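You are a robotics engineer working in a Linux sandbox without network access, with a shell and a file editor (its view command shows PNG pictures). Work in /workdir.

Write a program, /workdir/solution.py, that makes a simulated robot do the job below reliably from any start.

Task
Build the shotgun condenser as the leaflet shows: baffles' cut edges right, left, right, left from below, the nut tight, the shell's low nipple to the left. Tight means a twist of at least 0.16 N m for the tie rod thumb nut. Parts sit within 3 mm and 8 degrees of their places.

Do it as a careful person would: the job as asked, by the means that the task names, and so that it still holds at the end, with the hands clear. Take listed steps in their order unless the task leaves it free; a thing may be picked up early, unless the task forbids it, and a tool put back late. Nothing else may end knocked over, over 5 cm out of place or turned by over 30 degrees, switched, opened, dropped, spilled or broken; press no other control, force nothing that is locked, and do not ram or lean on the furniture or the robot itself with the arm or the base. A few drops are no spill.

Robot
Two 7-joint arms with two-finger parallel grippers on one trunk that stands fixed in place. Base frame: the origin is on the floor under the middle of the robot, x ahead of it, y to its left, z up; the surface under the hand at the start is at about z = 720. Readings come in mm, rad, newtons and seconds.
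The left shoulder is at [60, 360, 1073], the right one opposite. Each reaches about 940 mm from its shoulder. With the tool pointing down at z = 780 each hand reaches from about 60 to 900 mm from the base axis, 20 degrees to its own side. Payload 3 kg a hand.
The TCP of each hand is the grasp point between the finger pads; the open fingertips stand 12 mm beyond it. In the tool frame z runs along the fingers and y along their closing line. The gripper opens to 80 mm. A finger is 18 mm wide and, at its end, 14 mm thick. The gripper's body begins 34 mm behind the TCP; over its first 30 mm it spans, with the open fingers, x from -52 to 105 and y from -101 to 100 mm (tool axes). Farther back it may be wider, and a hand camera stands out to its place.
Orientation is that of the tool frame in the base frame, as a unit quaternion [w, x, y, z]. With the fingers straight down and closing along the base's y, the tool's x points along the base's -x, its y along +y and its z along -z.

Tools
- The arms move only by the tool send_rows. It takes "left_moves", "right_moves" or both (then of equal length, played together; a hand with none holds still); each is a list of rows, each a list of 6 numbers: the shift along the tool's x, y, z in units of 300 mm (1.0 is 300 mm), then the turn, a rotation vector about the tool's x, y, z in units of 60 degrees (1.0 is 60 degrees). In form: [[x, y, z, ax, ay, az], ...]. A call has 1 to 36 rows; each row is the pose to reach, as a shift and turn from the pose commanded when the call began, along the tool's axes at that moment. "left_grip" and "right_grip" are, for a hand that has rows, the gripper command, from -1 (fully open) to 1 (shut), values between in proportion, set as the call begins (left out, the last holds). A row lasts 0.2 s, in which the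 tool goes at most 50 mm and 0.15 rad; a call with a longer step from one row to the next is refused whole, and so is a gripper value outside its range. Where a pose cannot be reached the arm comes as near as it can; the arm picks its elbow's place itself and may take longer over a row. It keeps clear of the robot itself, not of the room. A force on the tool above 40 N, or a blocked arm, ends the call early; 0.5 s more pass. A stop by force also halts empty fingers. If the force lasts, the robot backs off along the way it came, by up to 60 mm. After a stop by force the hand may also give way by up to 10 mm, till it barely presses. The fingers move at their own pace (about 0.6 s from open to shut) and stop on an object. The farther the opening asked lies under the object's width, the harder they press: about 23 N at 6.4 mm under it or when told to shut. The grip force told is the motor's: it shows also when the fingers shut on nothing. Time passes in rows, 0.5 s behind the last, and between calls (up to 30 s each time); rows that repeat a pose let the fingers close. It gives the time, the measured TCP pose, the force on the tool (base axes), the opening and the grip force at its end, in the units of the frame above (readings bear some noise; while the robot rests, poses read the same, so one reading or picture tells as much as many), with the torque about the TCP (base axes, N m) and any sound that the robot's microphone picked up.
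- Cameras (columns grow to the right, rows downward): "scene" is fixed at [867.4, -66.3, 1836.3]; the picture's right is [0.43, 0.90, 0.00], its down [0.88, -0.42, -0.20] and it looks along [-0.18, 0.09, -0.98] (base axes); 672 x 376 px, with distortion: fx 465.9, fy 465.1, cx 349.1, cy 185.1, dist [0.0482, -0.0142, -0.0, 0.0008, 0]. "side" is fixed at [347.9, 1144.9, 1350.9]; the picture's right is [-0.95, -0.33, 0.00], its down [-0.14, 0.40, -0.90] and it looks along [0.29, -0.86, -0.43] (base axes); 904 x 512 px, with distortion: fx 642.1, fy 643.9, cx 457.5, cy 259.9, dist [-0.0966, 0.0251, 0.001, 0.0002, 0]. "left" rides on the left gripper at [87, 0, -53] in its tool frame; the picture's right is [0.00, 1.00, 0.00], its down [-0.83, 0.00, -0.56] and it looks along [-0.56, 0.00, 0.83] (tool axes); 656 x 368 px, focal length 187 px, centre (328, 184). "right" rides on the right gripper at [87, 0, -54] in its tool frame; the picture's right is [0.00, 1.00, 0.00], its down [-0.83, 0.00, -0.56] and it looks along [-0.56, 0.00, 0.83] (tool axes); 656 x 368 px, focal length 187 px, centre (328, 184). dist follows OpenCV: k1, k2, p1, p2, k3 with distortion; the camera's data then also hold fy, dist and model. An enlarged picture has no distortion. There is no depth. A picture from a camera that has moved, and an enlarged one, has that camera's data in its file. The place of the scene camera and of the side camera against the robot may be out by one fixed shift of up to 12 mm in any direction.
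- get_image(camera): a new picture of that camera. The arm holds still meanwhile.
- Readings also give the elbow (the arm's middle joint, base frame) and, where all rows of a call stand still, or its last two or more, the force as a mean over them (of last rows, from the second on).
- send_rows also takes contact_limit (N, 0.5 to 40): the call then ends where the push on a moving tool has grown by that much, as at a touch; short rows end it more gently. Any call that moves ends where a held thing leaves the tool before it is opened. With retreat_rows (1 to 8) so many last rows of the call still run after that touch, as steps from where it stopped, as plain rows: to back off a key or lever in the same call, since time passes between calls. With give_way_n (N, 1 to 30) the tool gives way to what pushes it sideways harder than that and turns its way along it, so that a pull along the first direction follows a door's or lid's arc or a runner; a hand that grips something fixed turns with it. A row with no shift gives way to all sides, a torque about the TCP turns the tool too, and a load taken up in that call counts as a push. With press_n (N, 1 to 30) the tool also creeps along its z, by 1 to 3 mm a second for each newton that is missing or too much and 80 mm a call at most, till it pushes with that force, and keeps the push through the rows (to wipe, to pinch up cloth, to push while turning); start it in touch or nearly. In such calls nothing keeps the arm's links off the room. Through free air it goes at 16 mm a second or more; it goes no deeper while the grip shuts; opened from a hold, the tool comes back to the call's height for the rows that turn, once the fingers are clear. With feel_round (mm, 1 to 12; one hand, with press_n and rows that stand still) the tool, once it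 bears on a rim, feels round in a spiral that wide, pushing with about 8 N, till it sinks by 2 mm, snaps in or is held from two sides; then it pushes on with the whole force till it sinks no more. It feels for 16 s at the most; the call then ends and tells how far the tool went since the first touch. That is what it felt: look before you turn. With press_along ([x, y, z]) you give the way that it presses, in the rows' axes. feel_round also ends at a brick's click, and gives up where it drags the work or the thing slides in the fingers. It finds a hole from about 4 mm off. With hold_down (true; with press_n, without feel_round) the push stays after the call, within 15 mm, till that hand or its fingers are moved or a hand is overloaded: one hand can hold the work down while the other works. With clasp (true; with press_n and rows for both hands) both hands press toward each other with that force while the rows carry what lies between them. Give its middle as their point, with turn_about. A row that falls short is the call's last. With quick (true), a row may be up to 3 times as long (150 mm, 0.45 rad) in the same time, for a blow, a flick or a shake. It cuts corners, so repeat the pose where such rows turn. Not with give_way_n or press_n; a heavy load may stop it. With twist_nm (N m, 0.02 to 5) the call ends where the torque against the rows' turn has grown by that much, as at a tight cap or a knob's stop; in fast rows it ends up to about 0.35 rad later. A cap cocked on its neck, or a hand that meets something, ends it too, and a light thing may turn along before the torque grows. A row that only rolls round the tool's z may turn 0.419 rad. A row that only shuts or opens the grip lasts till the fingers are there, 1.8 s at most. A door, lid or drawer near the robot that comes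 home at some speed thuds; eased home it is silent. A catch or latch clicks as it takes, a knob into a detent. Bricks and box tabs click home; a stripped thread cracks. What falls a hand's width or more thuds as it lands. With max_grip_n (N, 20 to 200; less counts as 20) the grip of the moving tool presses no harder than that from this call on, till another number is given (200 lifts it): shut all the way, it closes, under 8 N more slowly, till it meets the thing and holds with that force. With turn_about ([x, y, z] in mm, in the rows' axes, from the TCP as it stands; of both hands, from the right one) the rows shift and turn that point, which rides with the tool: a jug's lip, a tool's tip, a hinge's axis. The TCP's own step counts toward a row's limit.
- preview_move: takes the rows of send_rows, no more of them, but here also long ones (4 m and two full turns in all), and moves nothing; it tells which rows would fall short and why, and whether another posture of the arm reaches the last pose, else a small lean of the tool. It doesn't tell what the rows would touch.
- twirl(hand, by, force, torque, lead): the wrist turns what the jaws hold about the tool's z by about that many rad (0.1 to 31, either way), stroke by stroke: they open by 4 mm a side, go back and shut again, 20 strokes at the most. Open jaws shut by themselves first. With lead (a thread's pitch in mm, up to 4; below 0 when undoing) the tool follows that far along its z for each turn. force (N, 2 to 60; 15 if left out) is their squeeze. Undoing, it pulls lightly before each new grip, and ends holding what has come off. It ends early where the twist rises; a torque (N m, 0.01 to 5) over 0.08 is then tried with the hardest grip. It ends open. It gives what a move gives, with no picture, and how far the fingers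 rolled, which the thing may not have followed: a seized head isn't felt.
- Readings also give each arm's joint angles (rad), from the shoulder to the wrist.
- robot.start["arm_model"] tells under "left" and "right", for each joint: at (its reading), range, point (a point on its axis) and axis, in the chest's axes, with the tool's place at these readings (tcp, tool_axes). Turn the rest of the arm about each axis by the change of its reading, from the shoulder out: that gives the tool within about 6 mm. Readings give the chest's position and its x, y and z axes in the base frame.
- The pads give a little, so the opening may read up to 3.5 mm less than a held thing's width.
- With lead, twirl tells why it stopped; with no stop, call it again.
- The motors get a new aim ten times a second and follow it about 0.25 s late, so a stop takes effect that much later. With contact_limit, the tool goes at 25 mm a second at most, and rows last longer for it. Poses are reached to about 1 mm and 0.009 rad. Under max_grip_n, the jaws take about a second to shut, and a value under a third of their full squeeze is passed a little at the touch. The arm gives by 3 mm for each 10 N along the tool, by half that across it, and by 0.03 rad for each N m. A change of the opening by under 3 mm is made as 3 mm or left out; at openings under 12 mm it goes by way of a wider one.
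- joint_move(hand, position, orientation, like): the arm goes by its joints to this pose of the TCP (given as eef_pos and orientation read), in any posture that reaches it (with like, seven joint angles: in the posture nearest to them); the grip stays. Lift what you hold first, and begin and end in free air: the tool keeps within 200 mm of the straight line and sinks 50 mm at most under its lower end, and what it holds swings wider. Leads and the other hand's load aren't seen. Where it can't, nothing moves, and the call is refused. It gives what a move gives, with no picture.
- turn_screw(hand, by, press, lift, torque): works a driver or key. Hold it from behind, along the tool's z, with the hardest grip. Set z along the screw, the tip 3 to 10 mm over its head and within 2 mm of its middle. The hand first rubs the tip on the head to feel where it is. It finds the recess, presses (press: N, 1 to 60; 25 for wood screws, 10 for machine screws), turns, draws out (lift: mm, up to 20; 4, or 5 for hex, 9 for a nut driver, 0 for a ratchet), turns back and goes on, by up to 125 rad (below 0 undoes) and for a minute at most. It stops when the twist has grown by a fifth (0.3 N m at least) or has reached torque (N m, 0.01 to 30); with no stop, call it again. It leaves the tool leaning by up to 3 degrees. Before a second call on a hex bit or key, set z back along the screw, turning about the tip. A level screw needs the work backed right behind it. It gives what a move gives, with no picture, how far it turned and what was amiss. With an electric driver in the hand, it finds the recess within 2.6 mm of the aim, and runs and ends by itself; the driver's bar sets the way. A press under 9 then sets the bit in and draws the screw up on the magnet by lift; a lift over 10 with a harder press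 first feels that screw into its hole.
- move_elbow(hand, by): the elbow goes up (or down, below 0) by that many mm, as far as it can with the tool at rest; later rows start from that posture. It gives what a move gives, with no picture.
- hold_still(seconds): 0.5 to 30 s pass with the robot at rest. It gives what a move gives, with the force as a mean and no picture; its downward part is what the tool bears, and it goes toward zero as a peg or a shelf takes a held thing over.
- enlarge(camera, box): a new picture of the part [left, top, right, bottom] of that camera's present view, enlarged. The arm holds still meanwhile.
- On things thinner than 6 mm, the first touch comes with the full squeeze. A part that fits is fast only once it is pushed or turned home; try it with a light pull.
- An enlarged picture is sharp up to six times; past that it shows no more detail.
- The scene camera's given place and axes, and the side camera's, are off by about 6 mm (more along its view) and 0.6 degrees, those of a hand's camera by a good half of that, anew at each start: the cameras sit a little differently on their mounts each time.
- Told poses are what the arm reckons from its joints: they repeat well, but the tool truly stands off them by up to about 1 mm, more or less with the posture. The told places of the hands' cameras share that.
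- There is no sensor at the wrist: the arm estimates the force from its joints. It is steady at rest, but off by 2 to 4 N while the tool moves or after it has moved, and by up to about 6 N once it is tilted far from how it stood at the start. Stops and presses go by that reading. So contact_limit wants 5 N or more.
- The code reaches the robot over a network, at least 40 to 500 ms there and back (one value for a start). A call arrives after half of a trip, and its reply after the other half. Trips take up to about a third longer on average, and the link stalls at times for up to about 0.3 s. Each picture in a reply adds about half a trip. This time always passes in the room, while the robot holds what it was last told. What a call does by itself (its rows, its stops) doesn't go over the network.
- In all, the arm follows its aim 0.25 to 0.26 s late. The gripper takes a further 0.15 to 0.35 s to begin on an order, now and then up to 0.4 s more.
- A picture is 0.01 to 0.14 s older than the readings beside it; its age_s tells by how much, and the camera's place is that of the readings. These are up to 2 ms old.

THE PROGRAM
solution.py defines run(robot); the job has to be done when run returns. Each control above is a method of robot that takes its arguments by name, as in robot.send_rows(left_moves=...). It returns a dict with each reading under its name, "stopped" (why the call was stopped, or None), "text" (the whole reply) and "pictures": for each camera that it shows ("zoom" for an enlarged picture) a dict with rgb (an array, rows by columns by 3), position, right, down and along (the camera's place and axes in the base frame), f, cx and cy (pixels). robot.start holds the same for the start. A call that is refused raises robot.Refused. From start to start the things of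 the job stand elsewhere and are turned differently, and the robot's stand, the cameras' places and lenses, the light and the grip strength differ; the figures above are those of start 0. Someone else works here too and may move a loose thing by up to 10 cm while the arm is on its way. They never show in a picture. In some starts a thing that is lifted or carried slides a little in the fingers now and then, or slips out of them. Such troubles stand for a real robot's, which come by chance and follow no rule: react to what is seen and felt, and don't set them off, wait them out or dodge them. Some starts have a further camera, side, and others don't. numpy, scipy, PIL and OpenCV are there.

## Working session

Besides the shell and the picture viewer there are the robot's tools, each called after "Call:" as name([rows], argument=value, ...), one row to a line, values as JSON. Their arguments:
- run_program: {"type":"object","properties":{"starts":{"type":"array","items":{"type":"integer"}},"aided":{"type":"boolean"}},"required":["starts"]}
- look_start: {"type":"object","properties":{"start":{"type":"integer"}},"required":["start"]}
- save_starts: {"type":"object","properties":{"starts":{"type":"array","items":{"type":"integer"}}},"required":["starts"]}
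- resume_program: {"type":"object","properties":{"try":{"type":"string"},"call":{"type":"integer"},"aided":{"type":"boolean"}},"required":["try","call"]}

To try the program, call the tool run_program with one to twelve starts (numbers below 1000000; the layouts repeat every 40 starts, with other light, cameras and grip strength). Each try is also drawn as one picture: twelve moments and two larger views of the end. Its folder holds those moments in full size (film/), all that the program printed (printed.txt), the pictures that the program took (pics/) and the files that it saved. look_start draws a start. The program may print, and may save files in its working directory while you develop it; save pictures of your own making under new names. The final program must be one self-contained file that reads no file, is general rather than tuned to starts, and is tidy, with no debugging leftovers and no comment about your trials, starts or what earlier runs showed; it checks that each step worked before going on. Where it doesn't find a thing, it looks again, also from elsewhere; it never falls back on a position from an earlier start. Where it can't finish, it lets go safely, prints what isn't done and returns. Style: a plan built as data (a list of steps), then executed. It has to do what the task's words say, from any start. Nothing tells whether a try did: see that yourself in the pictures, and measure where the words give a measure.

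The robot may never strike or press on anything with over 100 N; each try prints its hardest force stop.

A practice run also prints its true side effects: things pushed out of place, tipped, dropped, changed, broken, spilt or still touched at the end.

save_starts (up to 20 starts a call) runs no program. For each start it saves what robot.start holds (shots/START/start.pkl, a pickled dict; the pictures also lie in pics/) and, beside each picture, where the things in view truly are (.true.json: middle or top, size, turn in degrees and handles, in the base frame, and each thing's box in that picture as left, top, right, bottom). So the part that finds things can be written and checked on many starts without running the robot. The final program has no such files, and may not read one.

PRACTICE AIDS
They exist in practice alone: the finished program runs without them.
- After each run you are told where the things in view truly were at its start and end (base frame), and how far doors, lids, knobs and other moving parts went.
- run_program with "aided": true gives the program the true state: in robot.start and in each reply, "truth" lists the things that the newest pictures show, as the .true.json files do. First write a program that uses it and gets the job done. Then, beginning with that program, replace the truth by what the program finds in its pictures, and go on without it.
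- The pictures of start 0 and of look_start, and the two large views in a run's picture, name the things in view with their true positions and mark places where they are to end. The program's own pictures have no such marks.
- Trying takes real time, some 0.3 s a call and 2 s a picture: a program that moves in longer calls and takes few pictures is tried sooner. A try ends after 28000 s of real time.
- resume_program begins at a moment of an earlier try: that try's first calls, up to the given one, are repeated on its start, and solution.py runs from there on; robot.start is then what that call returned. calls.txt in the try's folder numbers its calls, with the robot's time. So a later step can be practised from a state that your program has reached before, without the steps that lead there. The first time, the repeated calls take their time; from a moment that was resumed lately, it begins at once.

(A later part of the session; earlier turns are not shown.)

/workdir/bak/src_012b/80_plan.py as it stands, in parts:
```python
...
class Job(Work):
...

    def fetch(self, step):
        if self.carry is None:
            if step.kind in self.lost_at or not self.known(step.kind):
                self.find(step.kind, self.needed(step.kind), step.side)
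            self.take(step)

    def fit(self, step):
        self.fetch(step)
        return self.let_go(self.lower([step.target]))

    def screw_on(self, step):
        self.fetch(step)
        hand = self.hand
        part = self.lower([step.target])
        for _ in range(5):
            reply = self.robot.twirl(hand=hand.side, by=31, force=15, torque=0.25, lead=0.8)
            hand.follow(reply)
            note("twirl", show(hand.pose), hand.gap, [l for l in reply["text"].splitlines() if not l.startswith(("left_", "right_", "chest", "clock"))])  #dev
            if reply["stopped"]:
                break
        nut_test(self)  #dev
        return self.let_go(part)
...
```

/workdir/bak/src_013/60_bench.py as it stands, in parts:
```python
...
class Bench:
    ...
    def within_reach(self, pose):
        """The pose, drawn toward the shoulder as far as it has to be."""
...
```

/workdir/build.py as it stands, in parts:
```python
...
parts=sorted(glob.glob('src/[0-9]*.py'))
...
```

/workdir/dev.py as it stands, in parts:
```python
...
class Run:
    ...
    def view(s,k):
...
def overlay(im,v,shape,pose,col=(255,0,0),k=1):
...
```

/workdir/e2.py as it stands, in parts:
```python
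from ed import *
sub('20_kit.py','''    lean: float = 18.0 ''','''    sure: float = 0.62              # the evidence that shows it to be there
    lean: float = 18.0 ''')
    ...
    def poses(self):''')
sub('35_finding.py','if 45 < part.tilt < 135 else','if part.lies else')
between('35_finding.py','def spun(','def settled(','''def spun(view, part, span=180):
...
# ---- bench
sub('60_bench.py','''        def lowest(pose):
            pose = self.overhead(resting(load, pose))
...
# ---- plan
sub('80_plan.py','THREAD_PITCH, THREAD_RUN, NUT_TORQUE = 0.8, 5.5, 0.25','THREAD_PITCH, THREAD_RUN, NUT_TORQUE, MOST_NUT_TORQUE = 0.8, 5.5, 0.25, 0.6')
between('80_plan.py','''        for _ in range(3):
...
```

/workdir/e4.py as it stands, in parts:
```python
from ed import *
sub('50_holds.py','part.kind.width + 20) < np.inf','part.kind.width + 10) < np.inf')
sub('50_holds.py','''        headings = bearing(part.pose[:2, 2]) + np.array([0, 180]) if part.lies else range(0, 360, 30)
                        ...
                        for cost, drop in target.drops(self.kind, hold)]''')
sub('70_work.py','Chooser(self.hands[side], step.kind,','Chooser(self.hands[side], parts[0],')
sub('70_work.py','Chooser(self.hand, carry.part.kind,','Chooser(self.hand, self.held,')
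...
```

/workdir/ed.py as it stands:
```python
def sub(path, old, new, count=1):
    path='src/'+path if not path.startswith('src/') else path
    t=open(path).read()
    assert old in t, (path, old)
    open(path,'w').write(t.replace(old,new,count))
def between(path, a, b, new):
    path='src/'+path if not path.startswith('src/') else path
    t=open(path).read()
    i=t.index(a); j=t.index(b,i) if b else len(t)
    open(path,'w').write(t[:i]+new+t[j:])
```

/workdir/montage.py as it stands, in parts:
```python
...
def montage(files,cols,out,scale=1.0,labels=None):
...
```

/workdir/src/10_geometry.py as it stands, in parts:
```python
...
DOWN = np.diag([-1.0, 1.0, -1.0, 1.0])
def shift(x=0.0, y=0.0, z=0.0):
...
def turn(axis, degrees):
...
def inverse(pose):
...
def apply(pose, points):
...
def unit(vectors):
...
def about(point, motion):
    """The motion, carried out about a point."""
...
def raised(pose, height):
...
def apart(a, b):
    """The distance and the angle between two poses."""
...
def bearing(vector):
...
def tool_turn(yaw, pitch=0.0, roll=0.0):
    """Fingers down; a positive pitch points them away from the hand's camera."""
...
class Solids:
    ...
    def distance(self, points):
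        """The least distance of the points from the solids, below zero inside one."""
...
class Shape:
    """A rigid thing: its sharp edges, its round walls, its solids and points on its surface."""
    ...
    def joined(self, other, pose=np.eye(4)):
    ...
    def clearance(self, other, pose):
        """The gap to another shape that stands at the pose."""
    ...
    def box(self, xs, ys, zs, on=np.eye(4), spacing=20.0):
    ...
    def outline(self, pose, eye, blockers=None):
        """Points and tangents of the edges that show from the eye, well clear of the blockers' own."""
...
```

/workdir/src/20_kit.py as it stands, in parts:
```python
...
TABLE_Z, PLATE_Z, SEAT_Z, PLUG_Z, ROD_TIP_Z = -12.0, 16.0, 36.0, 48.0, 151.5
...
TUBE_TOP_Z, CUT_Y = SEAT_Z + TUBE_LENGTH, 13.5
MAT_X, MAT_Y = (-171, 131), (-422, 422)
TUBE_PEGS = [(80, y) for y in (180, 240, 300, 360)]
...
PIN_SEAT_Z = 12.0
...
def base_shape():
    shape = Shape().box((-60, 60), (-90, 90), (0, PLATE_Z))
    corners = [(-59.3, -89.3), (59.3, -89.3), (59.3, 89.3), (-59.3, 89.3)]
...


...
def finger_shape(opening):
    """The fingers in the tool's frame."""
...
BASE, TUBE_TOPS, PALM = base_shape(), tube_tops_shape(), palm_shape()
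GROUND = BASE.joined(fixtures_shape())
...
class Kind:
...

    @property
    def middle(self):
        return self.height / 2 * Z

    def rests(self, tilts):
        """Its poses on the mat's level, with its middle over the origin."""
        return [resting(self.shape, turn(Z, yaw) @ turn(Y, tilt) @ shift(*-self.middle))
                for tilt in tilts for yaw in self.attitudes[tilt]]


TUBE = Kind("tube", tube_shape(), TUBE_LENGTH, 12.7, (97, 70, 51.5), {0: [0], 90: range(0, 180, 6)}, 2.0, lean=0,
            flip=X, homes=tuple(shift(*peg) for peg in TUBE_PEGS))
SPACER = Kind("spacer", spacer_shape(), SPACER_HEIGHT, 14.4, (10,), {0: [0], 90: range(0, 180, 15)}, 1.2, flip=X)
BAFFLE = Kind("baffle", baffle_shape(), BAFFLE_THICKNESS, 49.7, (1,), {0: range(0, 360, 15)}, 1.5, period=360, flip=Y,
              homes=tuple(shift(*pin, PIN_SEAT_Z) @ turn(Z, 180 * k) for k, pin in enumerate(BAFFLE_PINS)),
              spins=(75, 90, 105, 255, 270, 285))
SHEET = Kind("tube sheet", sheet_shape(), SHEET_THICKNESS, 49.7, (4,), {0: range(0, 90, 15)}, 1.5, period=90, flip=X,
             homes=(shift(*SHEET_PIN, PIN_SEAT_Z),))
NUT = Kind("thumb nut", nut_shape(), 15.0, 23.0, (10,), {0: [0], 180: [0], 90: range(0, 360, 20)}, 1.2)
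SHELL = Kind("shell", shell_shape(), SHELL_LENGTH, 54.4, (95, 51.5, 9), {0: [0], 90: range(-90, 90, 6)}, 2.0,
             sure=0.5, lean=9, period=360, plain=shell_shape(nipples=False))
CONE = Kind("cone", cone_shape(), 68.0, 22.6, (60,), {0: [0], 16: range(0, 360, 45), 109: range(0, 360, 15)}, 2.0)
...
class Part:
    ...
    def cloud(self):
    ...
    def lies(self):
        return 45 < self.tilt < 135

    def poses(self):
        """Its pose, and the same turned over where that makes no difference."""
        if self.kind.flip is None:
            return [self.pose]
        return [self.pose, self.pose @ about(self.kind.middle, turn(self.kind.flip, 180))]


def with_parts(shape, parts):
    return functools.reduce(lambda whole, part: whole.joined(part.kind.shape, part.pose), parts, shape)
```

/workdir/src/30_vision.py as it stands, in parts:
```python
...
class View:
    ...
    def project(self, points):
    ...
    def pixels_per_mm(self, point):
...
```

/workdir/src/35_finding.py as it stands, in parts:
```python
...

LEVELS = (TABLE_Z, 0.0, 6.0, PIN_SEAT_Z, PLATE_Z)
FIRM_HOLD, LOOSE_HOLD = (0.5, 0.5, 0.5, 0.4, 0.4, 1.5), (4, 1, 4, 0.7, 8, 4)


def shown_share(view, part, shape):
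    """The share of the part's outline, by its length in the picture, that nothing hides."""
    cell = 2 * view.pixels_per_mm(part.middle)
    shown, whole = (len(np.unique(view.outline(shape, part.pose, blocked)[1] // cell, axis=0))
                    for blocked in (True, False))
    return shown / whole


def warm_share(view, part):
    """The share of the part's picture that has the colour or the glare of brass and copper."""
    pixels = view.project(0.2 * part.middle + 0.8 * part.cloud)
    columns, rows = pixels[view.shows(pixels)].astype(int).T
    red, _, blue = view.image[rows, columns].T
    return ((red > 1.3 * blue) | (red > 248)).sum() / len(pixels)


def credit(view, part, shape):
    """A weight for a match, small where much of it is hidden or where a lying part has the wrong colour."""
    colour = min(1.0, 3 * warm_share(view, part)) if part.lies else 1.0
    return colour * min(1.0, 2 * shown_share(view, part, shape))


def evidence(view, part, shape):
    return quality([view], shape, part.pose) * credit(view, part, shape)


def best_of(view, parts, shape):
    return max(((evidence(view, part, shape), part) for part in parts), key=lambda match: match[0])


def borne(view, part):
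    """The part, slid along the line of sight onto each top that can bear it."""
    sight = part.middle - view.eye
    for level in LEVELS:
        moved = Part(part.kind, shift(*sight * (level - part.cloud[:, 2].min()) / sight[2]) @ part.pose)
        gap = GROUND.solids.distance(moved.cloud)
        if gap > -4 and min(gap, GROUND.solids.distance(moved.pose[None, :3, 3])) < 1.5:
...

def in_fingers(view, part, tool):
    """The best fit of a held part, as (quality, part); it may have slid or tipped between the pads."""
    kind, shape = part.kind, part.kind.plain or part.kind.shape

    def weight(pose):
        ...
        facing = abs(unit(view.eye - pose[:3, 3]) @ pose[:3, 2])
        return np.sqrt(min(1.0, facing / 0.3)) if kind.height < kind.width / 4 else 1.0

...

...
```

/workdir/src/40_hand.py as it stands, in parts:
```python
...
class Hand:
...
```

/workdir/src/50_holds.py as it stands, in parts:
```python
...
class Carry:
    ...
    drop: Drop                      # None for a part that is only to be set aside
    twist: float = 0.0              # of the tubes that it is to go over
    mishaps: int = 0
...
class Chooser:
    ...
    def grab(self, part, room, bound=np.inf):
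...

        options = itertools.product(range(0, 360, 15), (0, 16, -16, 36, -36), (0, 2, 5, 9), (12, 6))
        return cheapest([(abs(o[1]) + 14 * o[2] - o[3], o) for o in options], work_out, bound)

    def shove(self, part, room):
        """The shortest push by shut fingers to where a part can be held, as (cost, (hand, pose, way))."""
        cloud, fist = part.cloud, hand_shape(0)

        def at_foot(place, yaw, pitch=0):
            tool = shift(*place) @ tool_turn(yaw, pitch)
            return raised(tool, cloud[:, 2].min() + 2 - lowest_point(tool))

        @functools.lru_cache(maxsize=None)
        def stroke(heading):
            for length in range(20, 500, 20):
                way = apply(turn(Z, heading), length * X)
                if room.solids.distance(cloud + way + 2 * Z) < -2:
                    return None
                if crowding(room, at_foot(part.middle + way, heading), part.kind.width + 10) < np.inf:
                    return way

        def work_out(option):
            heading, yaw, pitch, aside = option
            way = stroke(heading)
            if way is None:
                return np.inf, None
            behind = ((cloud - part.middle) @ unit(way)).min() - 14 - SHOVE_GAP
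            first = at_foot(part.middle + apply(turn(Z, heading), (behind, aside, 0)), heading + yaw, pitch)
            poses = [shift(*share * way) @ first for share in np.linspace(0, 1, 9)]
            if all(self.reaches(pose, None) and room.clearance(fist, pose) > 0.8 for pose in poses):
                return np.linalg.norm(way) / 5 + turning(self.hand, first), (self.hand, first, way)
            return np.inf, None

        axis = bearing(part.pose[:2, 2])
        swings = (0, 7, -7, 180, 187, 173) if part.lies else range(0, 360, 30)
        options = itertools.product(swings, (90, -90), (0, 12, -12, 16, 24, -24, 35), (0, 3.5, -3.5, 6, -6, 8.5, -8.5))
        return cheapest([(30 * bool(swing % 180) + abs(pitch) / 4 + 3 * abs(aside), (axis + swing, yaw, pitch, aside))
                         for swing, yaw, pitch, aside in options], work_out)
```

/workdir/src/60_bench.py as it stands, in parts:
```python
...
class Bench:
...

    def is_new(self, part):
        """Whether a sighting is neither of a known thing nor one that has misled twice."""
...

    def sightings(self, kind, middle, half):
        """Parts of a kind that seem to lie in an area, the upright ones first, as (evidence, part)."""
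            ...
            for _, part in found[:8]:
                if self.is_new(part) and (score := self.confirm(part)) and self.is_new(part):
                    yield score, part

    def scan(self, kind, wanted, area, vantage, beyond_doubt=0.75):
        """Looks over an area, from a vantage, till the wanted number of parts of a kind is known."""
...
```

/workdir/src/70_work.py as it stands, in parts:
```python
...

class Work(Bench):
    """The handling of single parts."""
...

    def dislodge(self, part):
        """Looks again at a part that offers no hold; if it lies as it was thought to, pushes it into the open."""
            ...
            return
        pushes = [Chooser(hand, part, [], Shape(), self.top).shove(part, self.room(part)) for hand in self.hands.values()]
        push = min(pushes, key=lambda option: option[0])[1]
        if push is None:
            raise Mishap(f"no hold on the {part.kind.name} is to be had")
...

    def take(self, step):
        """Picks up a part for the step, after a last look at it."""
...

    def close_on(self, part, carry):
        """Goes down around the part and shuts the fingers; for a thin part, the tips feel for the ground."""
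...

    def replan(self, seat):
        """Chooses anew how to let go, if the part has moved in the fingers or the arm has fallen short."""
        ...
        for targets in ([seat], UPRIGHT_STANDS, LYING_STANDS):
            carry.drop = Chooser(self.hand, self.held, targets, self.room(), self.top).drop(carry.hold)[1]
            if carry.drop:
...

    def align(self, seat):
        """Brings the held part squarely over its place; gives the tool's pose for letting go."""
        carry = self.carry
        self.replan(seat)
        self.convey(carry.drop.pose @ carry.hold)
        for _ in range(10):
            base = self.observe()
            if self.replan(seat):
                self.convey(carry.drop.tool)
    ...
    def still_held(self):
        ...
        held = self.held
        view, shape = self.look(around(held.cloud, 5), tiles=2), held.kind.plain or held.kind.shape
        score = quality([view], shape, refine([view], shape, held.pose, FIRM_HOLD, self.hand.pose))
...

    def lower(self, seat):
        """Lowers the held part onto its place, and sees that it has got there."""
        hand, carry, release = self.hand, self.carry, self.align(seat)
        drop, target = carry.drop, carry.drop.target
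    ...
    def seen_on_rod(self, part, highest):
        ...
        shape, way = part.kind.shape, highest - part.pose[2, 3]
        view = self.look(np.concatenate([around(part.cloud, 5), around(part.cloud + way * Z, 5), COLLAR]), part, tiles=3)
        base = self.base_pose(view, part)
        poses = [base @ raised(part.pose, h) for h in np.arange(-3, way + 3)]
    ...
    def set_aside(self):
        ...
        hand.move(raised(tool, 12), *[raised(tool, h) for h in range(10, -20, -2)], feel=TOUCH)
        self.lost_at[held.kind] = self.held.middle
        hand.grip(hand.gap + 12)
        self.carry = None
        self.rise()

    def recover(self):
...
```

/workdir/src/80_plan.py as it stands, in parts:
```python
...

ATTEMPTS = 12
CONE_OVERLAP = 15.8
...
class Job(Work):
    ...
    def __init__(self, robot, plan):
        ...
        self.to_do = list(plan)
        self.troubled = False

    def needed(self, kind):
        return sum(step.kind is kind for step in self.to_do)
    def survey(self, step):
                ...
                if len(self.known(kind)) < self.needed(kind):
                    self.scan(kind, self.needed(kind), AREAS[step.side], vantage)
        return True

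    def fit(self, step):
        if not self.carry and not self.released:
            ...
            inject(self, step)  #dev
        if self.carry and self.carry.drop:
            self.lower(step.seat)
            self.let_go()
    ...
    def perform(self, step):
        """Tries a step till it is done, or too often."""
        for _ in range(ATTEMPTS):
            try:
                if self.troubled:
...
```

```bash
cd /workdir && python3 - <<'E'
from ed import *
sub('20_kit.py','''    @property
    def middle(self):
        return self.height / 2 * Z

    def rests''','''    @property
    def middle(self):
        return self.height / 2 * Z

    @property
    def body(self):
        return self.plain or self.shape

    @property
    def is_flat(self):
        return self.height < self.width / 4

    def rests''')
sub('20_kit.py','''        return 45 < self.tilt < 135

''','''        return 45 < self.tilt < 135

    @property
    def ground_gap(self):
        return GROUND.solids.distance(np.vstack([self.cloud, self.pose[:3, 3]]))

    @property
    def is_propped(self):
        """Whether it is a flat part that may have something under it."""
        return self.kind.is_flat and (self.tilt > 4 or self.ground_gap > 2)

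    def bears(self, other):
        """Whether the other part lies on this one."""
        relative = [inverse(raised(self.pose, height)) @ other.pose for height in (3, 6, 9)]
        return (other.middle[2] > self.middle[2] + 2
                and any(self.kind.shape.clearance(other.kind.shape, pose) < -1 for pose in relative))

''')
between('35_finding.py','LEVELS =','def in_fingers','''LEVELS = (TABLE_Z, 0.0, 6.0, PIN_SEAT_Z, PLATE_Z)
LEVEL_FIT, FREE_FIT = (3, 3, 0.3, 0, 0, 8), (3, 3, 3, 8, 8, 8)
FIRM_HOLD, LOOSE_HOLD = (0.5, 0.5, 0.5, 0.4, 0.4, 1.5), (4, 1, 4, 0.7, 8, 4)


def shown_share(view, part):
    """The share of the part's outline, by its length in the picture, that nothing hides."""
    cell = 2 * view.pixels_per_mm(part.middle)
    shown, whole = (len(np.unique(view.outline(part.kind.body, part.pose, blocked)[1] // cell, axis=0))
                    for blocked in (True, False))
    return shown / whole


def warm_share(view, part):
    """The share of the part's picture that has the colour or the glare of brass and copper."""
    pixels = view.project(0.2 * part.middle + 0.8 * part.cloud)
    columns, rows = pixels[view.shows(pixels)].astype(int).T
    red, _, blue = view.image[rows, columns].T
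    return ((red > 1.3 * blue) | (red > 248)).sum() / len(pixels)


def credit(view, part):
    """A weight for a match, small where much of it is hidden or where a lying part has the wrong colour."""
    colour = min(1.0, 3 * warm_share(view, part)) if part.lies else 1.0
    return colour * min(1.0, 2.5 * shown_share(view, part))


def evidence(view, part):
    return quality([view], part.kind.body, part.pose) * credit(view, part)


def best_of(view, parts):
    return max(((evidence(view, part), part) for part in parts), key=lambda match: match[0], default=(0.0, None))


def borne(view, part):
    """The part, slid along the line of sight onto each top that can bear it."""
    sight = part.middle - view.eye
    for level in LEVELS:
        moved = Part(part.kind, shift(*sight * (level - part.cloud[:, 2].min()) / sight[2]) @ part.pose)
        if GROUND.solids.distance(moved.cloud) > -4 and moved.ground_gap < 1.5:
            yield moved


def spun(view, part, span=180):
    """The part, turned about its axis if its side features then match better."""
    shape = part.kind.shape
    if part.kind.plain is None:
        return part
    spins = [part.pose @ turn(Z, angle) for angle in range(-span, span + 1, 2)]
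    rough = sorted(spins, key=lambda pose: -view.agreement(shape, pose, np.zeros((1, 3)), 0.8, 999)[0])
    fits = [refine([view], shape, pose, (0, 0, 0, 0, 0, 5), reach=1.5) for pose in (part.pose, *rough[:4])]
    return Part(part.kind, max(fits, key=lambda pose: quality([view], shape, pose)))


def fitted(view, part, spread):
    kind = part.kind
    return Part(kind, refine([view], kind.body, part.pose, spread, shift(*part.middle), 1.5 * kind.tolerance))


def levelled(view, rough):
    """The best fit on a level top near a rough pose, as (evidence, part)."""
    kind = rough.kind
    offsets = grid(kind.tolerance / 2, 3 * kind.tolerance, 3 * kind.tolerance)
    centred = Part(kind, search([view], kind.body, [rough.pose], offsets, kind.tolerance / 2)[0][1])
    starts = list(borne(view, centred)) or [rough]
    fits = [fitted(view, start, LEVEL_FIT) for start in starts]
    score, best = best_of(view, fits)
    return score, Part(kind, raised(best.pose, (starts[fits.index(best)].pose - best.pose)[2, 3]))


def leanings(view, part):
    """Rough matches of the part, tipped and lifted in the ways that change its picture least."""
    kind, sight = part.kind, unit(view.eye - part.middle)
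    across = unit(np.cross(sight, part.pose[:3, 2]))
    poses = [about(part.middle, turn(apply(turn(sight, heading), across), angle)) @ part.pose
             for heading in range(0, 360, 30) for angle in (6, 12, 19, 27, 36)]
    sideways = grid(kind.tolerance / 2, 2 * kind.tolerance, 2 * kind.tolerance)
    offsets = np.concatenate([sideways + depth * sight for depth in range(-12, 25, 4)])
    return [Part(kind, pose) for _, pose in search([view], kind.body, poses, offsets, kind.tolerance / 2)[:3]]


def settled(view, rough, thorough=False):
    """The best fit near a rough pose, as (evidence, part): on a level top, or else propped up by something."""
    score, level = levelled(view, rough)
    starts = [level] + (leanings(view, level) if thorough and 0.2 < score < 0.8 else [])
    fits = [fitted(view, fitted(view, start, FREE_FIT), FREE_FIT) for start in starts]
    highest = max(rough.kind.height, rough.kind.width) / 4
    free_score, free = best_of(view, [fit for fit in fits if -2.5 < GROUND.solids.distance(fit.cloud) < highest])
    return (free_score, free) if free_score > score + 0.15 else (score, level)


def ground_level(places):
    """The height of the base's plate, the mat or the table."""
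    def within(xs, ys):
        return ((places > (xs[0], ys[0])) & (places < (xs[1], ys[1]))).all(1)

    return np.select([within(PLATE_X, PLATE_Y), within(MAT_X, MAT_Y)], [PLATE_Z, 0.0], TABLE_Z)


def pieces(middle, half, largest):
    """The middles of equal pieces of an area, and their half size."""
    counts = np.ceil(np.divide(half, largest)).astype(int)
    size = np.divide(half, counts)
    return [middle + (2 * np.array(k) + 1) * size - half for k in np.ndindex(*counts)], size


def leads(view, kind, middle, half, tilts, level=None):
    """Matches of a kind of part in an area, as (evidence, part)."""
    places, size = pieces(middle, half, 50)
    matches = []
    for place in places:
        offsets = grid(kind.tolerance, *size + kind.tolerance)
        offsets[:, 2] = ground_level(offsets[:, :2] + place) if level is None else level
        poses = [shift(*place) @ rest for rest in kind.rests(tilts)]
        matches += search([view], kind.body, poses, offsets, kind.tolerance, count=4)
    distinct = []
    for part in [Part(kind, pose) for score, pose in sorted(matches, key=lambda m: -m[0])[:200] if score > 0.2]:
        if len(distinct) < 8 and all(np.linalg.norm(part.middle - other.middle) > 6 for other in distinct):
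            distinct += [part] if credit(view, part) > 0.75 else []
    return [settled(view, part) for part in distinct]


def identified(view, part):
    """The best fit where a part is thought to be, as (evidence, part); if that is poor, in each attitude."""
    kind = part.kind
    score, seen = settled(view, part, thorough=True)
    for tilt in kind.attitudes if score < 0.75 else ():
        for other in leads(view, kind, part.middle[:2], (10, 10), [tilt], part.cloud[:, 2].min()):
            if other[0] > score + 0.05:
                score, seen = other
    return score, spun(view, seen)


''')
sub('35_finding.py','kind, shape = part.kind, part.kind.plain or part.kind.shape','kind, shape = part.kind, part.kind.body')
sub('35_finding.py','if kind.height < kind.width / 4 else 1.0','if kind.is_flat else 1.0')
sub('20_kit.py','MAT_X, MAT_Y = (-171, 131), (-422, 422)','MAT_X, MAT_Y, PLATE_X, PLATE_Y = (-171, 131), (-422, 422), (-60, 60), (-90, 90)')
sub('20_kit.py','Shape().box((-60, 60), (-90, 90), (0, PLATE_Z))','Shape().box(PLATE_X, PLATE_Y, (0, PLATE_Z))')
E
cat > t23.py <<'E'
from dev import *
import random
cases=pickle.load(open('cases.pkl','rb')); KINDS={k.name:k for k in (TUBE,SPACER,BAFFLE,SHEET,NUT,SHELL,CONE)}
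def pose_of(v): return shift(*v[:3])@turn(v[3:],1.0)
if __name__=='__main__':
    half=int(sys.argv[1]); runs={}; out=[]; seen=set(); todo=[]
    for c in cases:
        key=(c[0],c[2],tuple((c[4][:3]/4).round()),round(c[3],1))
        if key in seen or c[3]<0.3 or c[3]>0.82: continue
        seen.add(key); todo.append(c)
    print(len(todo))
    for d,k,name,score,a,b in todo[half::2]:
        r=runs.setdefault(d,None) or Run(d); runs[d]=r
        t=time.time(); s,p=identified(r.view(k),Part(KINDS[name],pose_of(a)))
        out.append((d,k,name,score,b,s,p.pose,time.time()-t))
    pickle.dump(out,open(f'out{half}.pkl','wb'))
E
(OMP_NUM_THREADS=1 python3 t23.py 0 & OMP_NUM_THREADS=1 python3 t23.py 1; wait)
```

```text
Still running in the background as job /tmp/bash_jobs.1000/f772402847cd (pid 7112).
```

```bash
cd /workdir && python3 - <<'E'
from ed import *
# ---- holds
sub('50_holds.py','''    twist: float = 0.0              # of the tubes''','''    seat: Seat = None               # None for a part that is only to be cleared away
    twist: float = 0.0              # of the tubes''')
between('50_holds.py','    def shove(self',None,'''    def shove(self, part, room):
        """The shortest push by shut fingers to where a part can be held, as (cost, (hand, pose, way))."""
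        cloud, fist = part.cloud, hand_shape(0)

        def at_foot(place, yaw, pitch=0):
            tool = shift(*place) @ tool_turn(yaw, pitch)
            return raised(tool, cloud[:, 2].min() + 2 - lowest_point(tool))

        @functools.lru_cache(maxsize=None)
        def stroke(heading):
            for length in range(20, 500, 20):
                way = apply(turn(Z, heading), length * X)
                if room.solids.distance(cloud + way + 2 * Z) < -2:
                    return None
                holds = [at_foot(part.middle + way, heading + yaw) for yaw in ((0,) if part.lies else (0, 90, -90))]
                if any(crowding(room, hold, part.kind.width + 10) < np.inf for hold in holds):
                    return way

        def work_out(option):
            heading, yaw, pitch, aside = option
            way = stroke(heading)
            if way is None:
                return np.inf, None
            tool = at_foot(part.middle + apply(turn(Z, heading), aside * Y), heading + yaw, pitch)
            tips = apply(tool, finger_shape(0).cloud)
            ahead = (tips[tips[:, 2] < cloud[:, 2].max() + 2] @ unit(way)).max() - (cloud @ unit(way)).min()
            first = shift(*-(ahead + SHOVE_GAP) * unit(way)) @ tool
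            poses = [shift(*share * way) @ first for share in np.linspace(0, 1, 9)]
            if all(self.reaches(pose, None) and room.clearance(fist, pose) > 0.8 for pose in poses):
                return np.linalg.norm(way) / 5 + turning(self.hand, first), (self.hand, first, way)
            return np.inf, None

        axis = bearing(part.pose[:2, 2]) if part.lies else 0.0
        swings = (0, 7, -7, 180, 187, 173) if part.lies else range(0, 360, 30)
        options = itertools.product(swings, (90, -90, 0, 180), (0, 12, -12, 16, 24, -24, 35),
                                    (0, 3.5, -3.5, 6, -6, 8.5, -8.5))
        return cheapest([(30 * bool(swing % 180) + abs(pitch) / 4 + 3 * abs(aside), (axis + swing, yaw, pitch, aside))
                         for swing, yaw, pitch, aside in options], work_out)
''')
sub('50_holds.py','''        options = itertools.product(range(0, 360, 15), (0, 16, -16, 36, -36), (0, 2, 5, 9), (12, 6))''',
'''        lifts = [lift for lift in (0, 2, 5, 9) if deepest + lift < cloud[:, 2].max() - 1]
        options = itertools.product(range(0, 360, 15), (0, 16, -16, 36, -36), lifts, (12, 6))''')
# ---- bench
between('60_bench.py','    def is_new(self','    def sightings','''    def is_new(self, part, score=1.0):
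        """Whether a sighting is neither of a known thing nor one that has misled too often."""
        misled = sum(ghost.kind is part.kind and np.linalg.norm(ghost.middle - part.middle) < 5
                     and abs(ghost.tilt - part.tilt) < 30 for ghost in self.ghosts)
        return (misled < (2 if score < 0.8 else 4)
                and with_parts(BASE, self.loose + self.built).solids.distance(part.middle[None]) > 0.5)

''')
sub('60_bench.py','(score := self.confirm(part)) and self.is_new(part):','(score := self.confirm(part)) and self.is_new(part, score):')
between('60_bench.py','    def scan(self',None,'''    def overlook(self, middle, half, vantage):
        """Takes a hand to a vantage over an area."""
        if self.hand is None or abs(middle[1]) > 150:
            self.use("left" if middle[1] > 0 else "right")
        lookout = shift(middle[0] - half[0] + 150, middle[1]) @ shift(*vantage) @ DOWN
        self.travel(self.hand.within_reach(lookout), FULL_OPENING)

    def scan(self, kind, wanted, area, vantage, beyond_doubt=1.0):
        """Looks over an area, from a vantage, till the wanted number of parts of a kind is known."""
        middle, half = np.array(area, float)
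        self.overlook(middle, half, vantage)
        for home in kind.homes:
            part = Part(kind, home)
            if (abs(part.middle[:2] - middle) < half).all() and self.is_new(part):
                self.loose += [part] if (score := self.confirm(part)) and self.is_new(part, score) else []
        doubtful, sightings = [], self.sightings(kind, middle, half)
        while len(self.known(kind)) < wanted and (sighting := next(sightings, None)):
            if sighting[0] > beyond_doubt:
                self.loose.append(sighting[1])
            else:
                doubtful.append(sighting)
        for _, part in sorted(doubtful, key=lambda sighting: -sighting[0])[:4]:
            if len(self.known(kind)) < wanted and self.is_new(part):
                (self.loose if self.examine(part) and self.is_new(part) else self.ghosts).append(part)

    def review(self, area):
        """Looks again at the parts in an area, and for those of them that a falling part has struck."""
        middle, half = np.array(area, float)
        self.overlook(middle, half, VANTAGES[0])
        near = [part for part in self.loose if (abs(part.middle[:2] - middle) < half).all()]
        moved = [part for part in near if not self.confirm(part)]
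        counts = {part.kind: len(self.known(part.kind)) for part in moved}
        self.loose = [part for part in self.loose if part not in moved]
        note("REVIEW moved", [part.kind.name for part in moved])  #dev
        for kind in sorted(counts, key=lambda kind: -kind.width):
            self.scan(kind, counts[kind], area, VANTAGES[0])

    def find(self, kind, wanted, side):
        """Looks for parts of a kind where one went missing and on their side; longer if none is known."""
        places, lost = [(AREAS[side], vantage) for vantage in VANTAGES], self.lost_at.pop(kind, None)
        if lost is not None:
            near = [((lost[:2], (150, 150)), vantage) for vantage in VANTAGES]
            places = near[:2] + places[:1] + near[2:] + places[1:]
        for k, (area, vantage) in enumerate(places):
            if len(self.known(kind)) >= (wanted if k < 3 else 1):
                return
            if k == 1:
                self.review(area)
            self.scan(kind, wanted, area, vantage)

    def comb(self, kind, side):
        """Looks for a part of a kind everywhere else."""
        for vantage, area in itertools.product(VANTAGES, OUTSKIRTS + [AREAS[OTHER_SIDE[side]]]):
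            if not self.known(kind):
                self.scan(kind, 1, area, vantage)
''')
# ---- work
between('70_work.py','class Work(Bench):','    def dislodge','''def destinations(seat):
    """Where a part may be put, the best first."""
    return ([[seat]] if seat else []) + [UPRIGHT_STANDS, LYING_STANDS]


class Work(Bench):
    """The handling of single parts."""

    def choose(self, parts, seat, side):
        """The handiest of the parts and the way to carry it: to its seat, or else to where it can be taken better."""
        for targets in destinations(seat) + [[]]:
            least, best = np.inf, None
            for hand, extra in ((self.hands[side], 0), (self.hands[OTHER_SIDE[side]], 45)):
                chooser = Chooser(hand, parts[0], targets, self.room(), self.top)
                for part in parts:
                    if targets is LYING_STANDS and part.tilt < 45:
                        continue
                    others = with_parts(Shape(), [other for other in self.loose if other is not part])
                    bonus = 15 * (others.solids.distance(part.cloud) < 25)
                    way = chooser.carry if targets else chooser.grab
                    cost, carry = way(part, self.room(part).joined(self.snags), least - extra + bonus)
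                    if carry:
                        least, best = cost + extra - bonus, (part, replace(carry, seat=seat))
            if best:
                note_choice(least, *best)  #dev
                return best
        return parts[0], None

''')
sub('70_work.py','''        pushes = [Chooser(hand, part, [], Shape(), self.top).shove(part, self.room(part)) for hand in self.hands.values()]
        push = min(pushes, key=lambda option: option[0])[1]
''','''        choosers = [Chooser(hand, part, [], Shape(), self.top) for hand in self.hands.values()]
        push = min((chooser.shove(part, self.room(part)) for chooser in choosers), key=lambda option: option[0])[1]
''')
between('70_work.py','    def take(self','    def close_on','''    def take(self, parts, seat, side):
        """Picks up one of the parts after a last look at it, or first what lies on them."""
        free = [part for part in parts if not any(part.bears(other) for other in self.loose)]
        if not free:
            note("UNCOVER")  #dev
            return self.take([next(other for other in self.loose if parts[0].bears(other))], None, side)
        on_rod = [part for part in free if np.hypot(*part.middle[:2]) < 20]
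        part, carry = self.choose(on_rod or free, seat, side)
        for looks in range(4):
            if carry is None:
                return self.dislodge(part)
            self.use(carry.hand.side)
            self.travel(raised(carry.pick, LOOK_HEIGHT), carry.opening)
            before = part.pose
            if not on_rod and not self.confirm(part):
                self.forget(part)
                raise Mishap(f"the {part.kind.name} is no longer where it was")
            if np.less(apart(before, part.pose), (2 + looks, 3 + 2 * looks)).all():
                carry.part.pose = part.pose @ inverse(before) @ carry.part.pose
                return self.close_on(part, carry)
            part, carry = self.choose([part], seat, side)
            if carry and carry.hand is self.hand and self.is_close(raised(carry.pick, LOOK_HEIGHT)):
                return self.close_on(part, carry)
        raise Mishap(f"the pictures of the {part.kind.name} do not agree")

''')
between('70_work.py','    def replan(self','            carry.drop = Chooser','''    def replan(self):
        """Chooses anew how to let go, if the part has moved in the fingers or the arm has fallen short."""
        carry, drop = self.carry, self.carry.drop
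        allowed = 3 * drop.target.play, 4 + drop.target.play
        if np.less(apart(drop.hold, carry.hold), allowed).all() and self.hand.reaches(drop.tool):
            return False
        for targets in destinations(carry.seat):
''')
sub('70_work.py','def align(self, seat):','def align(self):')
sub('70_work.py','        self.replan(seat)\n','        self.replan()\n')
sub('70_work.py','if self.replan(seat):','if self.replan():')
sub('70_work.py','def lower(self, seat):','def lower(self):')
sub('70_work.py','self.align(seat)','self.align()')
sub('70_work.py','view, shape = self.look(around(held.cloud, 5), tiles=2), held.kind.plain or held.kind.shape','view, shape = self.look(around(held.cloud, 5), tiles=2), held.kind.body')
sub('70_work.py','''        view = self.look(np.concatenate([around(part.cloud, 5), around(part.cloud + way * Z, 5), COLLAR]), part, tiles=3)
''','''        points = np.concatenate([around(part.cloud, 5), around(part.cloud + way * Z, 5), COLLAR])
        view = self.look(points, part, tiles=3)
''')
sub('70_work.py','''        self.lost_at[held.kind] = self.held.middle
        hand.grip(hand.gap + 12)
        self.carry = None
        self.rise()
''','''        part = self.held
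        hand.grip(hand.gap + 12)
        self.carry = None
        self.loose.append(part)
        self.rise()
        if not self.examine(part):
            self.forget(part)
''')
# ---- plan
sub('80_plan.py','ATTEMPTS = 12','PATIENCE, VAIN_SEARCH = 20, 10')
sub('80_plan.py','self.scan(kind, self.needed(kind), AREAS[step.side], vantage)','self.scan(kind, self.needed(kind), AREAS[step.side], vantage, beyond_doubt=0.75)')
sub('80_plan.py','        self.troubled = False\n\n','        self.troubled, self.patience = False, PATIENCE\n\n')
between('80_plan.py','    def fit(self','        if self.carry and self.carry.drop','''    def fetch(self, step):
        """Finds and takes a part for the step, or else one that may hide it."""
        kind = step.kind
        if kind in self.lost_at or not self.known(kind):
            self.find(kind, self.needed(kind), step.side)
        propped = max((part for part in self.loose if part.is_propped), key=lambda part: part.middle[2], default=None)
        if propped and not self.known(kind):
            self.lost_at[kind] = propped.middle
            note("PROPPED")  #dev
            return self.take([propped], None, step.side)
        self.comb(kind, step.side)
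        if not self.known(kind):
            self.ghosts, self.patience = [], self.patience - VAIN_SEARCH
            raise Mishap(f"no {kind.name} is to be seen")
        return self.take(self.known(kind), step.seat, step.side)

    def fit(self, step):
        if not self.carry and not self.released:
            self.fetch(step)
            inject(self, step)  #dev
''')
sub('80_plan.py','self.lower(step.seat)','self.lower()')
sub('80_plan.py','''        for _ in range(ATTEMPTS):
            try:''','''        self.patience = PATIENCE
        while self.patience > 0:
            self.patience -= 1
            try:''')
E
python3 build.py && python3 lint.py; cat t17.py t4.py | head -80
```

```text
2115 lines
undefined top self
undefined top part
from t4 import *
import dev
dev.note=lambda *a:print('     ',*a)
def trial(B,name,part,others=()):
    J,s=job(B,name); J.loose=[part,*others]
    p,c=J.choose(s,[part])
    if c is None:
        t=time.time(); h=J.hands['left' if part.middle[1]>0 else 'right']
        cost,push=Chooser(h,part,[],Shape(),J.top).shove(part,J.room(part))
        print(name,part.middle.round(),'no hold; shove',push and (tool_angles(push[1]).round(),push[1][:3,3].round(),push[2].round()),'%.1fs'%(time.time()-t)); return
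    if not c.drop: print(name,part.middle.round(),'GRAB',tool_angles(c.pick).round(),c.pick[:3,3].round()); return
    J.hand=h=c.hand; h.aim=h.station@c.pick; h.gap=part.kind.width; J.loose.remove(part); J.carry=c
    rec=[]; h.move=lambda *p,**k:rec.append(h.path([h.pose,*p],k['step']))
    t=time.time(); J.convey(c.drop.tool); S=rec[0]
    print(name,part.middle.round(),'rows',len(S),'%.1fs'%(time.time()-t),'reach',min(h.reach_left(q) for q in S).round())
    print('      ',' '.join('(%d %d %d)'%(*apply(q@inverse(c.hold),part.kind.middle)[:2],apply(q@inverse(c.hold),part.kind.shape.cloud)[:,2].min()) for q in S))
if __name__=='__main__':
    T=[Part(TUBE,h) for h in TUBE.homes]; Bf=[Part(BAFFLE,h) for h in BAFFLE.homes]
    trial((735,-95),'tube 1',T[3],T[:3]+Bf); trial((635,-45),'tube 1',T[0],T[1:]+Bf)
    trial((635,-45),'spacer 1',lying(SPACER,-130,300,0,0,0),Bf); trial((635,-45),'baffle 1',Bf[0],Bf[1:])
    sh=lying(SHELL,17,-285,0,0,0); trial((635,-45),'tube sheet',Part(SHEET,SHEET.homes[0]),[sh]); trial((735,-95),'shell',sh)
    trial((735,-95),'cone',lying(CONE,163,-308,0,-12,16)); trial((635,-45),'shell',lying(SHELL,238,-224,2)); trial((635,-45),'tube 2',lying(TUBE,40,200,20,0),Bf)
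    for x,y,yaw in((190,300,84),(215,300,80),(190,200,88),(161.5,200,90),(137.6,250,90),(-177.5,200,90)): trial((635,-45),'tube 2',lying(TUBE,x,y,yaw))
    trial((635,-45),'tube 2',lying(TUBE,0,96.5,0,0),Bf); trial((635,-45),'tube 2',lying(TUBE,66.5,20,90,0)); trial((635,-45),'spacer 2',lying(SPACER,200,300,85))
from dev import *
import dev
class R: pass
rob=R(); rob.start=pickle.load(open('shots/1/start.pkl','rb'))
dev.note=lambda *a:None; dev.note_choice=lambda *a:None
def job(B,upto):
    J=Job(rob,build_plan())
    for h in J.hands.values(): h.set_station(shift(*B,732))
    for s in J.to_do:
        if s.name.startswith(upto): return J,s
        if s.kind: J.built.append(Part(s.kind,s.seat.pose))
def lying(kind,x,y,yaw,z=-12,tilt=90,spin=0):
    p=turn(Z,yaw)@turn(Y,tilt)@turn(Z,spin)@shift(*-kind.middle); return Part(kind,shift(x,y,z)@resting(kind.shape,p))
def test(B,name,part,others=()):
    J,s=job(B,name); out=[f"{B} {name} {part.middle.round().tolist()} tilt {part.tilt:.0f} yaw {bearing(part.pose[:2,2]):.0f}"]
    for k in range(5):
        J.loose=[part,*others]; t=time.time()
        try: p,c=J.choose(s,[part])
        except Mishap as m: out.append('   '+str(m)); break
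        d=c.drop
        out.append(f"   {c.hand.side} pick {tool_angles(c.pick).round()} hold {tool_angles(c.hold)[1]:.0f} {c.hold[:3,3].round()} open {c.opening:.0f} "+(f"drop {tool_angles(d.tool).round()} at {d.pose[:3,3].round()} tilt {angle_between(d.pose[:3,2],Z):.0f} {'seat' if d.target.final else 'stand'}" if d else 'GRAB')+f" {time.time()-t:.1f}s")
        if not d or d.target.final: break
        part=Part(part.kind,d.rest)
    return '\n'.join(out)
def go(cases):
    from multiprocessing import Pool
    for l in Pool(2).imap(_t,cases): print(l,flush=True)
def _t(c): return test(c[0],c[1],lying(globals()[c[2]],*c[3]))
if __name__=='__main__':
    C=[]
    for B,x,y,yaw in(((635,-45),238,-224,2),((685,-95),232,-225,18),((585,-95),231,-302,-5),((785,5),235,-250,0)): C.append((B,'shell','SHELL',(x,y,yaw)))
    for B,x,y in(((635,-45),25,436),((635,-45),-71,429.6),((735,55),75,429.6),((735,-95),-6,441),((735,-45),-90,439)): C.append((B,'spacer 5','SPACER',(x,y,90)))
    for B in((635,-45),(785,5)):
        for yaw in(0,90): C.append((B,'tube 2','TUBE',(-130,200,yaw,0)))
    C+=[((735,-95),'cone','CONE',(163,-308,0,-12,16)),((735,-95),'cone','CONE',(0,-358,0,0,109)),((635,-45),'cone','CONE',(0,-358,140,0,109)),
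        ((635,-45),'baffle 2','BAFFLE',(-50,120,30,0,0)),((635,-45),'baffle 2','BAFFLE',(22,135,180,0,22)),((635,-45),'tube sheet','SHEET',(-110,-130,30,0,0)),
        ((635,-45),'thumb nut','NUT',(-100,-130,30,0,90)),((635,-45),'thumb nut','NUT',(-100,-130,30,0,180)),((735,-95),'tube 1','TUBE',(80,360,0,0,0))]
    go(C)
```

```bash
cd /workdir && cat /tmp/bash_jobs.1000/f772402847cd/std*; cat > t24.py <<'E'
from t23 import *
out=pickle.load(open('out0.pkl','rb'))+pickle.load(open('out1.pkl','rb'))
print('time',np.mean([o[7] for o in out]),np.max([o[7] for o in out]))
ch=[o for o in out if (o[3]>=KINDS[o[2]].sure)!=(o[5]>=KINDS[o[2]].sure)]
import collections
print(collections.Counter((o[0][-7:],o[2],o[5]>o[3]) for o in ch))
seen=set()
for o in sorted(ch,key=lambda o:(o[0],o[2],o[1])):
    p=Part(KINDS[o[2]],o[6]); key=(o[0],o[2],tuple((p.middle/12).round()))
    if key in seen: continue
    seen.add(key); print(o[0][9:],o[1],o[2],o[3],'->%.2f'%o[5],p.middle.round(),'tilt %.0f'%p.tilt,'yaw %.0f'%bearing(p.pose[:2,2]))
E
python3 t24.py
```

```text
941
941
time 1.666363299843102 4.8269829750061035
Counter({('_start2', 'tube', True): 11, ('_start3', 'tube', True): 10, ('_start2', 'tube', False): 5, ('_start3', 'tube', False): 4, ('_start6', 'baffle', True): 4, ('start56', 'baffle', True): 2, ('_start6', 'spacer', True): 2, ('start57', 'spacer', True): 1, ('_start7', 'tube', True): 1, ('_start7', 'tube', False): 1, ('_start8', 'spacer', True): 1, ('_start9', 'shell', False): 1, ('_start6', 'tube', False): 1, ('_start7', 'baffle', True): 1})
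start2 48 tube 0.53 ->0.73 [ 61. 275.  16.] tilt 80 yaw 87
start2 62 tube 0.61 ->0.76 [ 80. 180.  52.] tilt 0 yaw 13
start2 85 tube 0.48 ->0.67 [-100.  252.   53.] tilt 5 yaw 11
start2 86 tube 0.63 ->0.61 [-84. 208.  54.] tilt 7 yaw 108
start2 90 tube 0.36 ->0.66 [-17. 226.  81.] tilt 11 yaw 145
start2 114 tube 0.61 ->0.77 [-97. 200.  52.] tilt 6 yaw 161
start2 115 tube 0.47 ->0.67 [-109.  246.   52.] tilt 5 yaw -114
start2 131 tube 0.71 ->0.47 [ 26. 270.   6.] tilt 90 yaw 42
start2 137 tube 0.63 ->0.49 [ 21. 274.   8.] tilt 92 yaw 35
start2 167 tube 0.46 ->0.76 [-98. 201.  55.] tilt 6 yaw 166
start2 220 tube 0.63 ->0.47 [-112.  242.   52.] tilt 0 yaw -142
start2 483 tube 0.52 ->0.75 [  54. -122.   22.] tilt 90 yaw 120
start2 1155 tube 0.53 ->0.72 [  64. -139.   12.] tilt 90 yaw 120
start2 1407 tube 0.35 ->0.64 [-162.  250.   57.] tilt 35 yaw 92
start3 53 tube 0.43 ->0.71 [-13. 214.  82.] tilt 7 yaw -173
start3 63 tube 0.42 ->0.65 [  7. 273.   7.] tilt 87 yaw 178
start3 75 tube 0.47 ->0.79 [-126.  249.   53.] tilt 6 yaw -111
start3 76 tube 0.48 ->0.64 [-89. 171.  52.] tilt 9 yaw 149
start3 140 tube 0.68 ->0.58 [-152.   36.    6.] tilt 90 yaw 32
start3 379 tube 0.73 ->0.50 [-128.  244.   52.] tilt 0 yaw -87
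start3 504 tube 0.47 ->0.65 [ -86. -202.   57.] tilt 21 yaw -103
start3 591 tube 0.67 ->0.42 [-148.   41.    6.] tilt 90 yaw 25
start3 687 tube 0.64 ->0.49 [-96. 175.  52.] tilt 0 yaw 81
start3 921 tube 0.55 ->0.73 [-126.  248.   55.] tilt 6 yaw -119
start3 1010 tube 0.49 ->0.68 [ -84. -200.   50.] tilt 21 yaw -104
start3 1032 tube 0.45 ->0.65 [248. 509.  40.] tilt 0 yaw 64
start3 1033 tube 0.42 ->0.63 [205. 537.  52.] tilt 30 yaw 148
start56 73 baffle 0.32 ->0.72 [ -1. 137.  17.] tilt 0 yaw -66
start56 82 baffle 0.3 ->0.97 [ -1. 296.  13.] tilt 0 yaw -22
start57 150 spacer 0.44 ->0.65 [ -1. 301.  22.] tilt 33 yaw 129
start6 117 baffle 0.36 ->0.83 [ -1. 217.  16.] tilt 22 yaw 123
start6 157 spacer 0.43 ->0.68 [ -7. 372.  27.] tilt 35 yaw -139
start6 158 spacer 0.42 ->0.65 [ -5. 373.  25.] tilt 34 yaw -140
start6 99 tube 0.63 ->0.59 [ 42. 158.   6.] tilt 90 yaw 115
start7 175 baffle 0.58 ->0.87 [ -3. 232.  10.] tilt 21 yaw 84
start7 66 tube 0.4 ->0.68 [-73. 170.  51.] tilt 5 yaw -76
start7 91 tube 0.64 ->0.25 [ 29. 168.   6.] tilt 90 yaw 100
start8 77 spacer 0.53 ->0.66 [  2. 407.   7.] tilt 87 yaw 90
start9 108 shell 0.73 ->0.50 [ 125. -249.   52.] tilt 0 yaw -178
```

```bash
cd /workdir && cat > t25.py <<'E'
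from t23 import *
out=pickle.load(open('out0.pkl','rb'))+pickle.load(open('out1.pkl','rb'))
want=[tuple(a.split(':')) for a in sys.argv[1:]]; ims=[];lab=[]
for s,k in want:
    o=[o for o in out if o[0].endswith('start'+s) and o[1]==int(k)][0]; r=Run(o[0]); v=r.view(o[1]); im=r.img(o[1]).copy()
    overlay(im,v,KINDS[o[2]].body,o[6],(255,0,0)); overlay(im,v,KINDS[o[2]].body,pose_of(o[4]),(0,255,0))
    ims.append(im); lab.append(f'{s}:{k} {o[2]} {o[3]}->{o[5]:.2f}')
montage(ims,3,'v/a.png',0.75,lab)
E
python3 t25.py 2:48 2:85 2:90 2:114 2:131 2:483 3:53 3:140 3:591 3:504 3:1032 56:73 57:150 6:157 7:91 9:108 8:77 7:175
```

```text
(no output)
```

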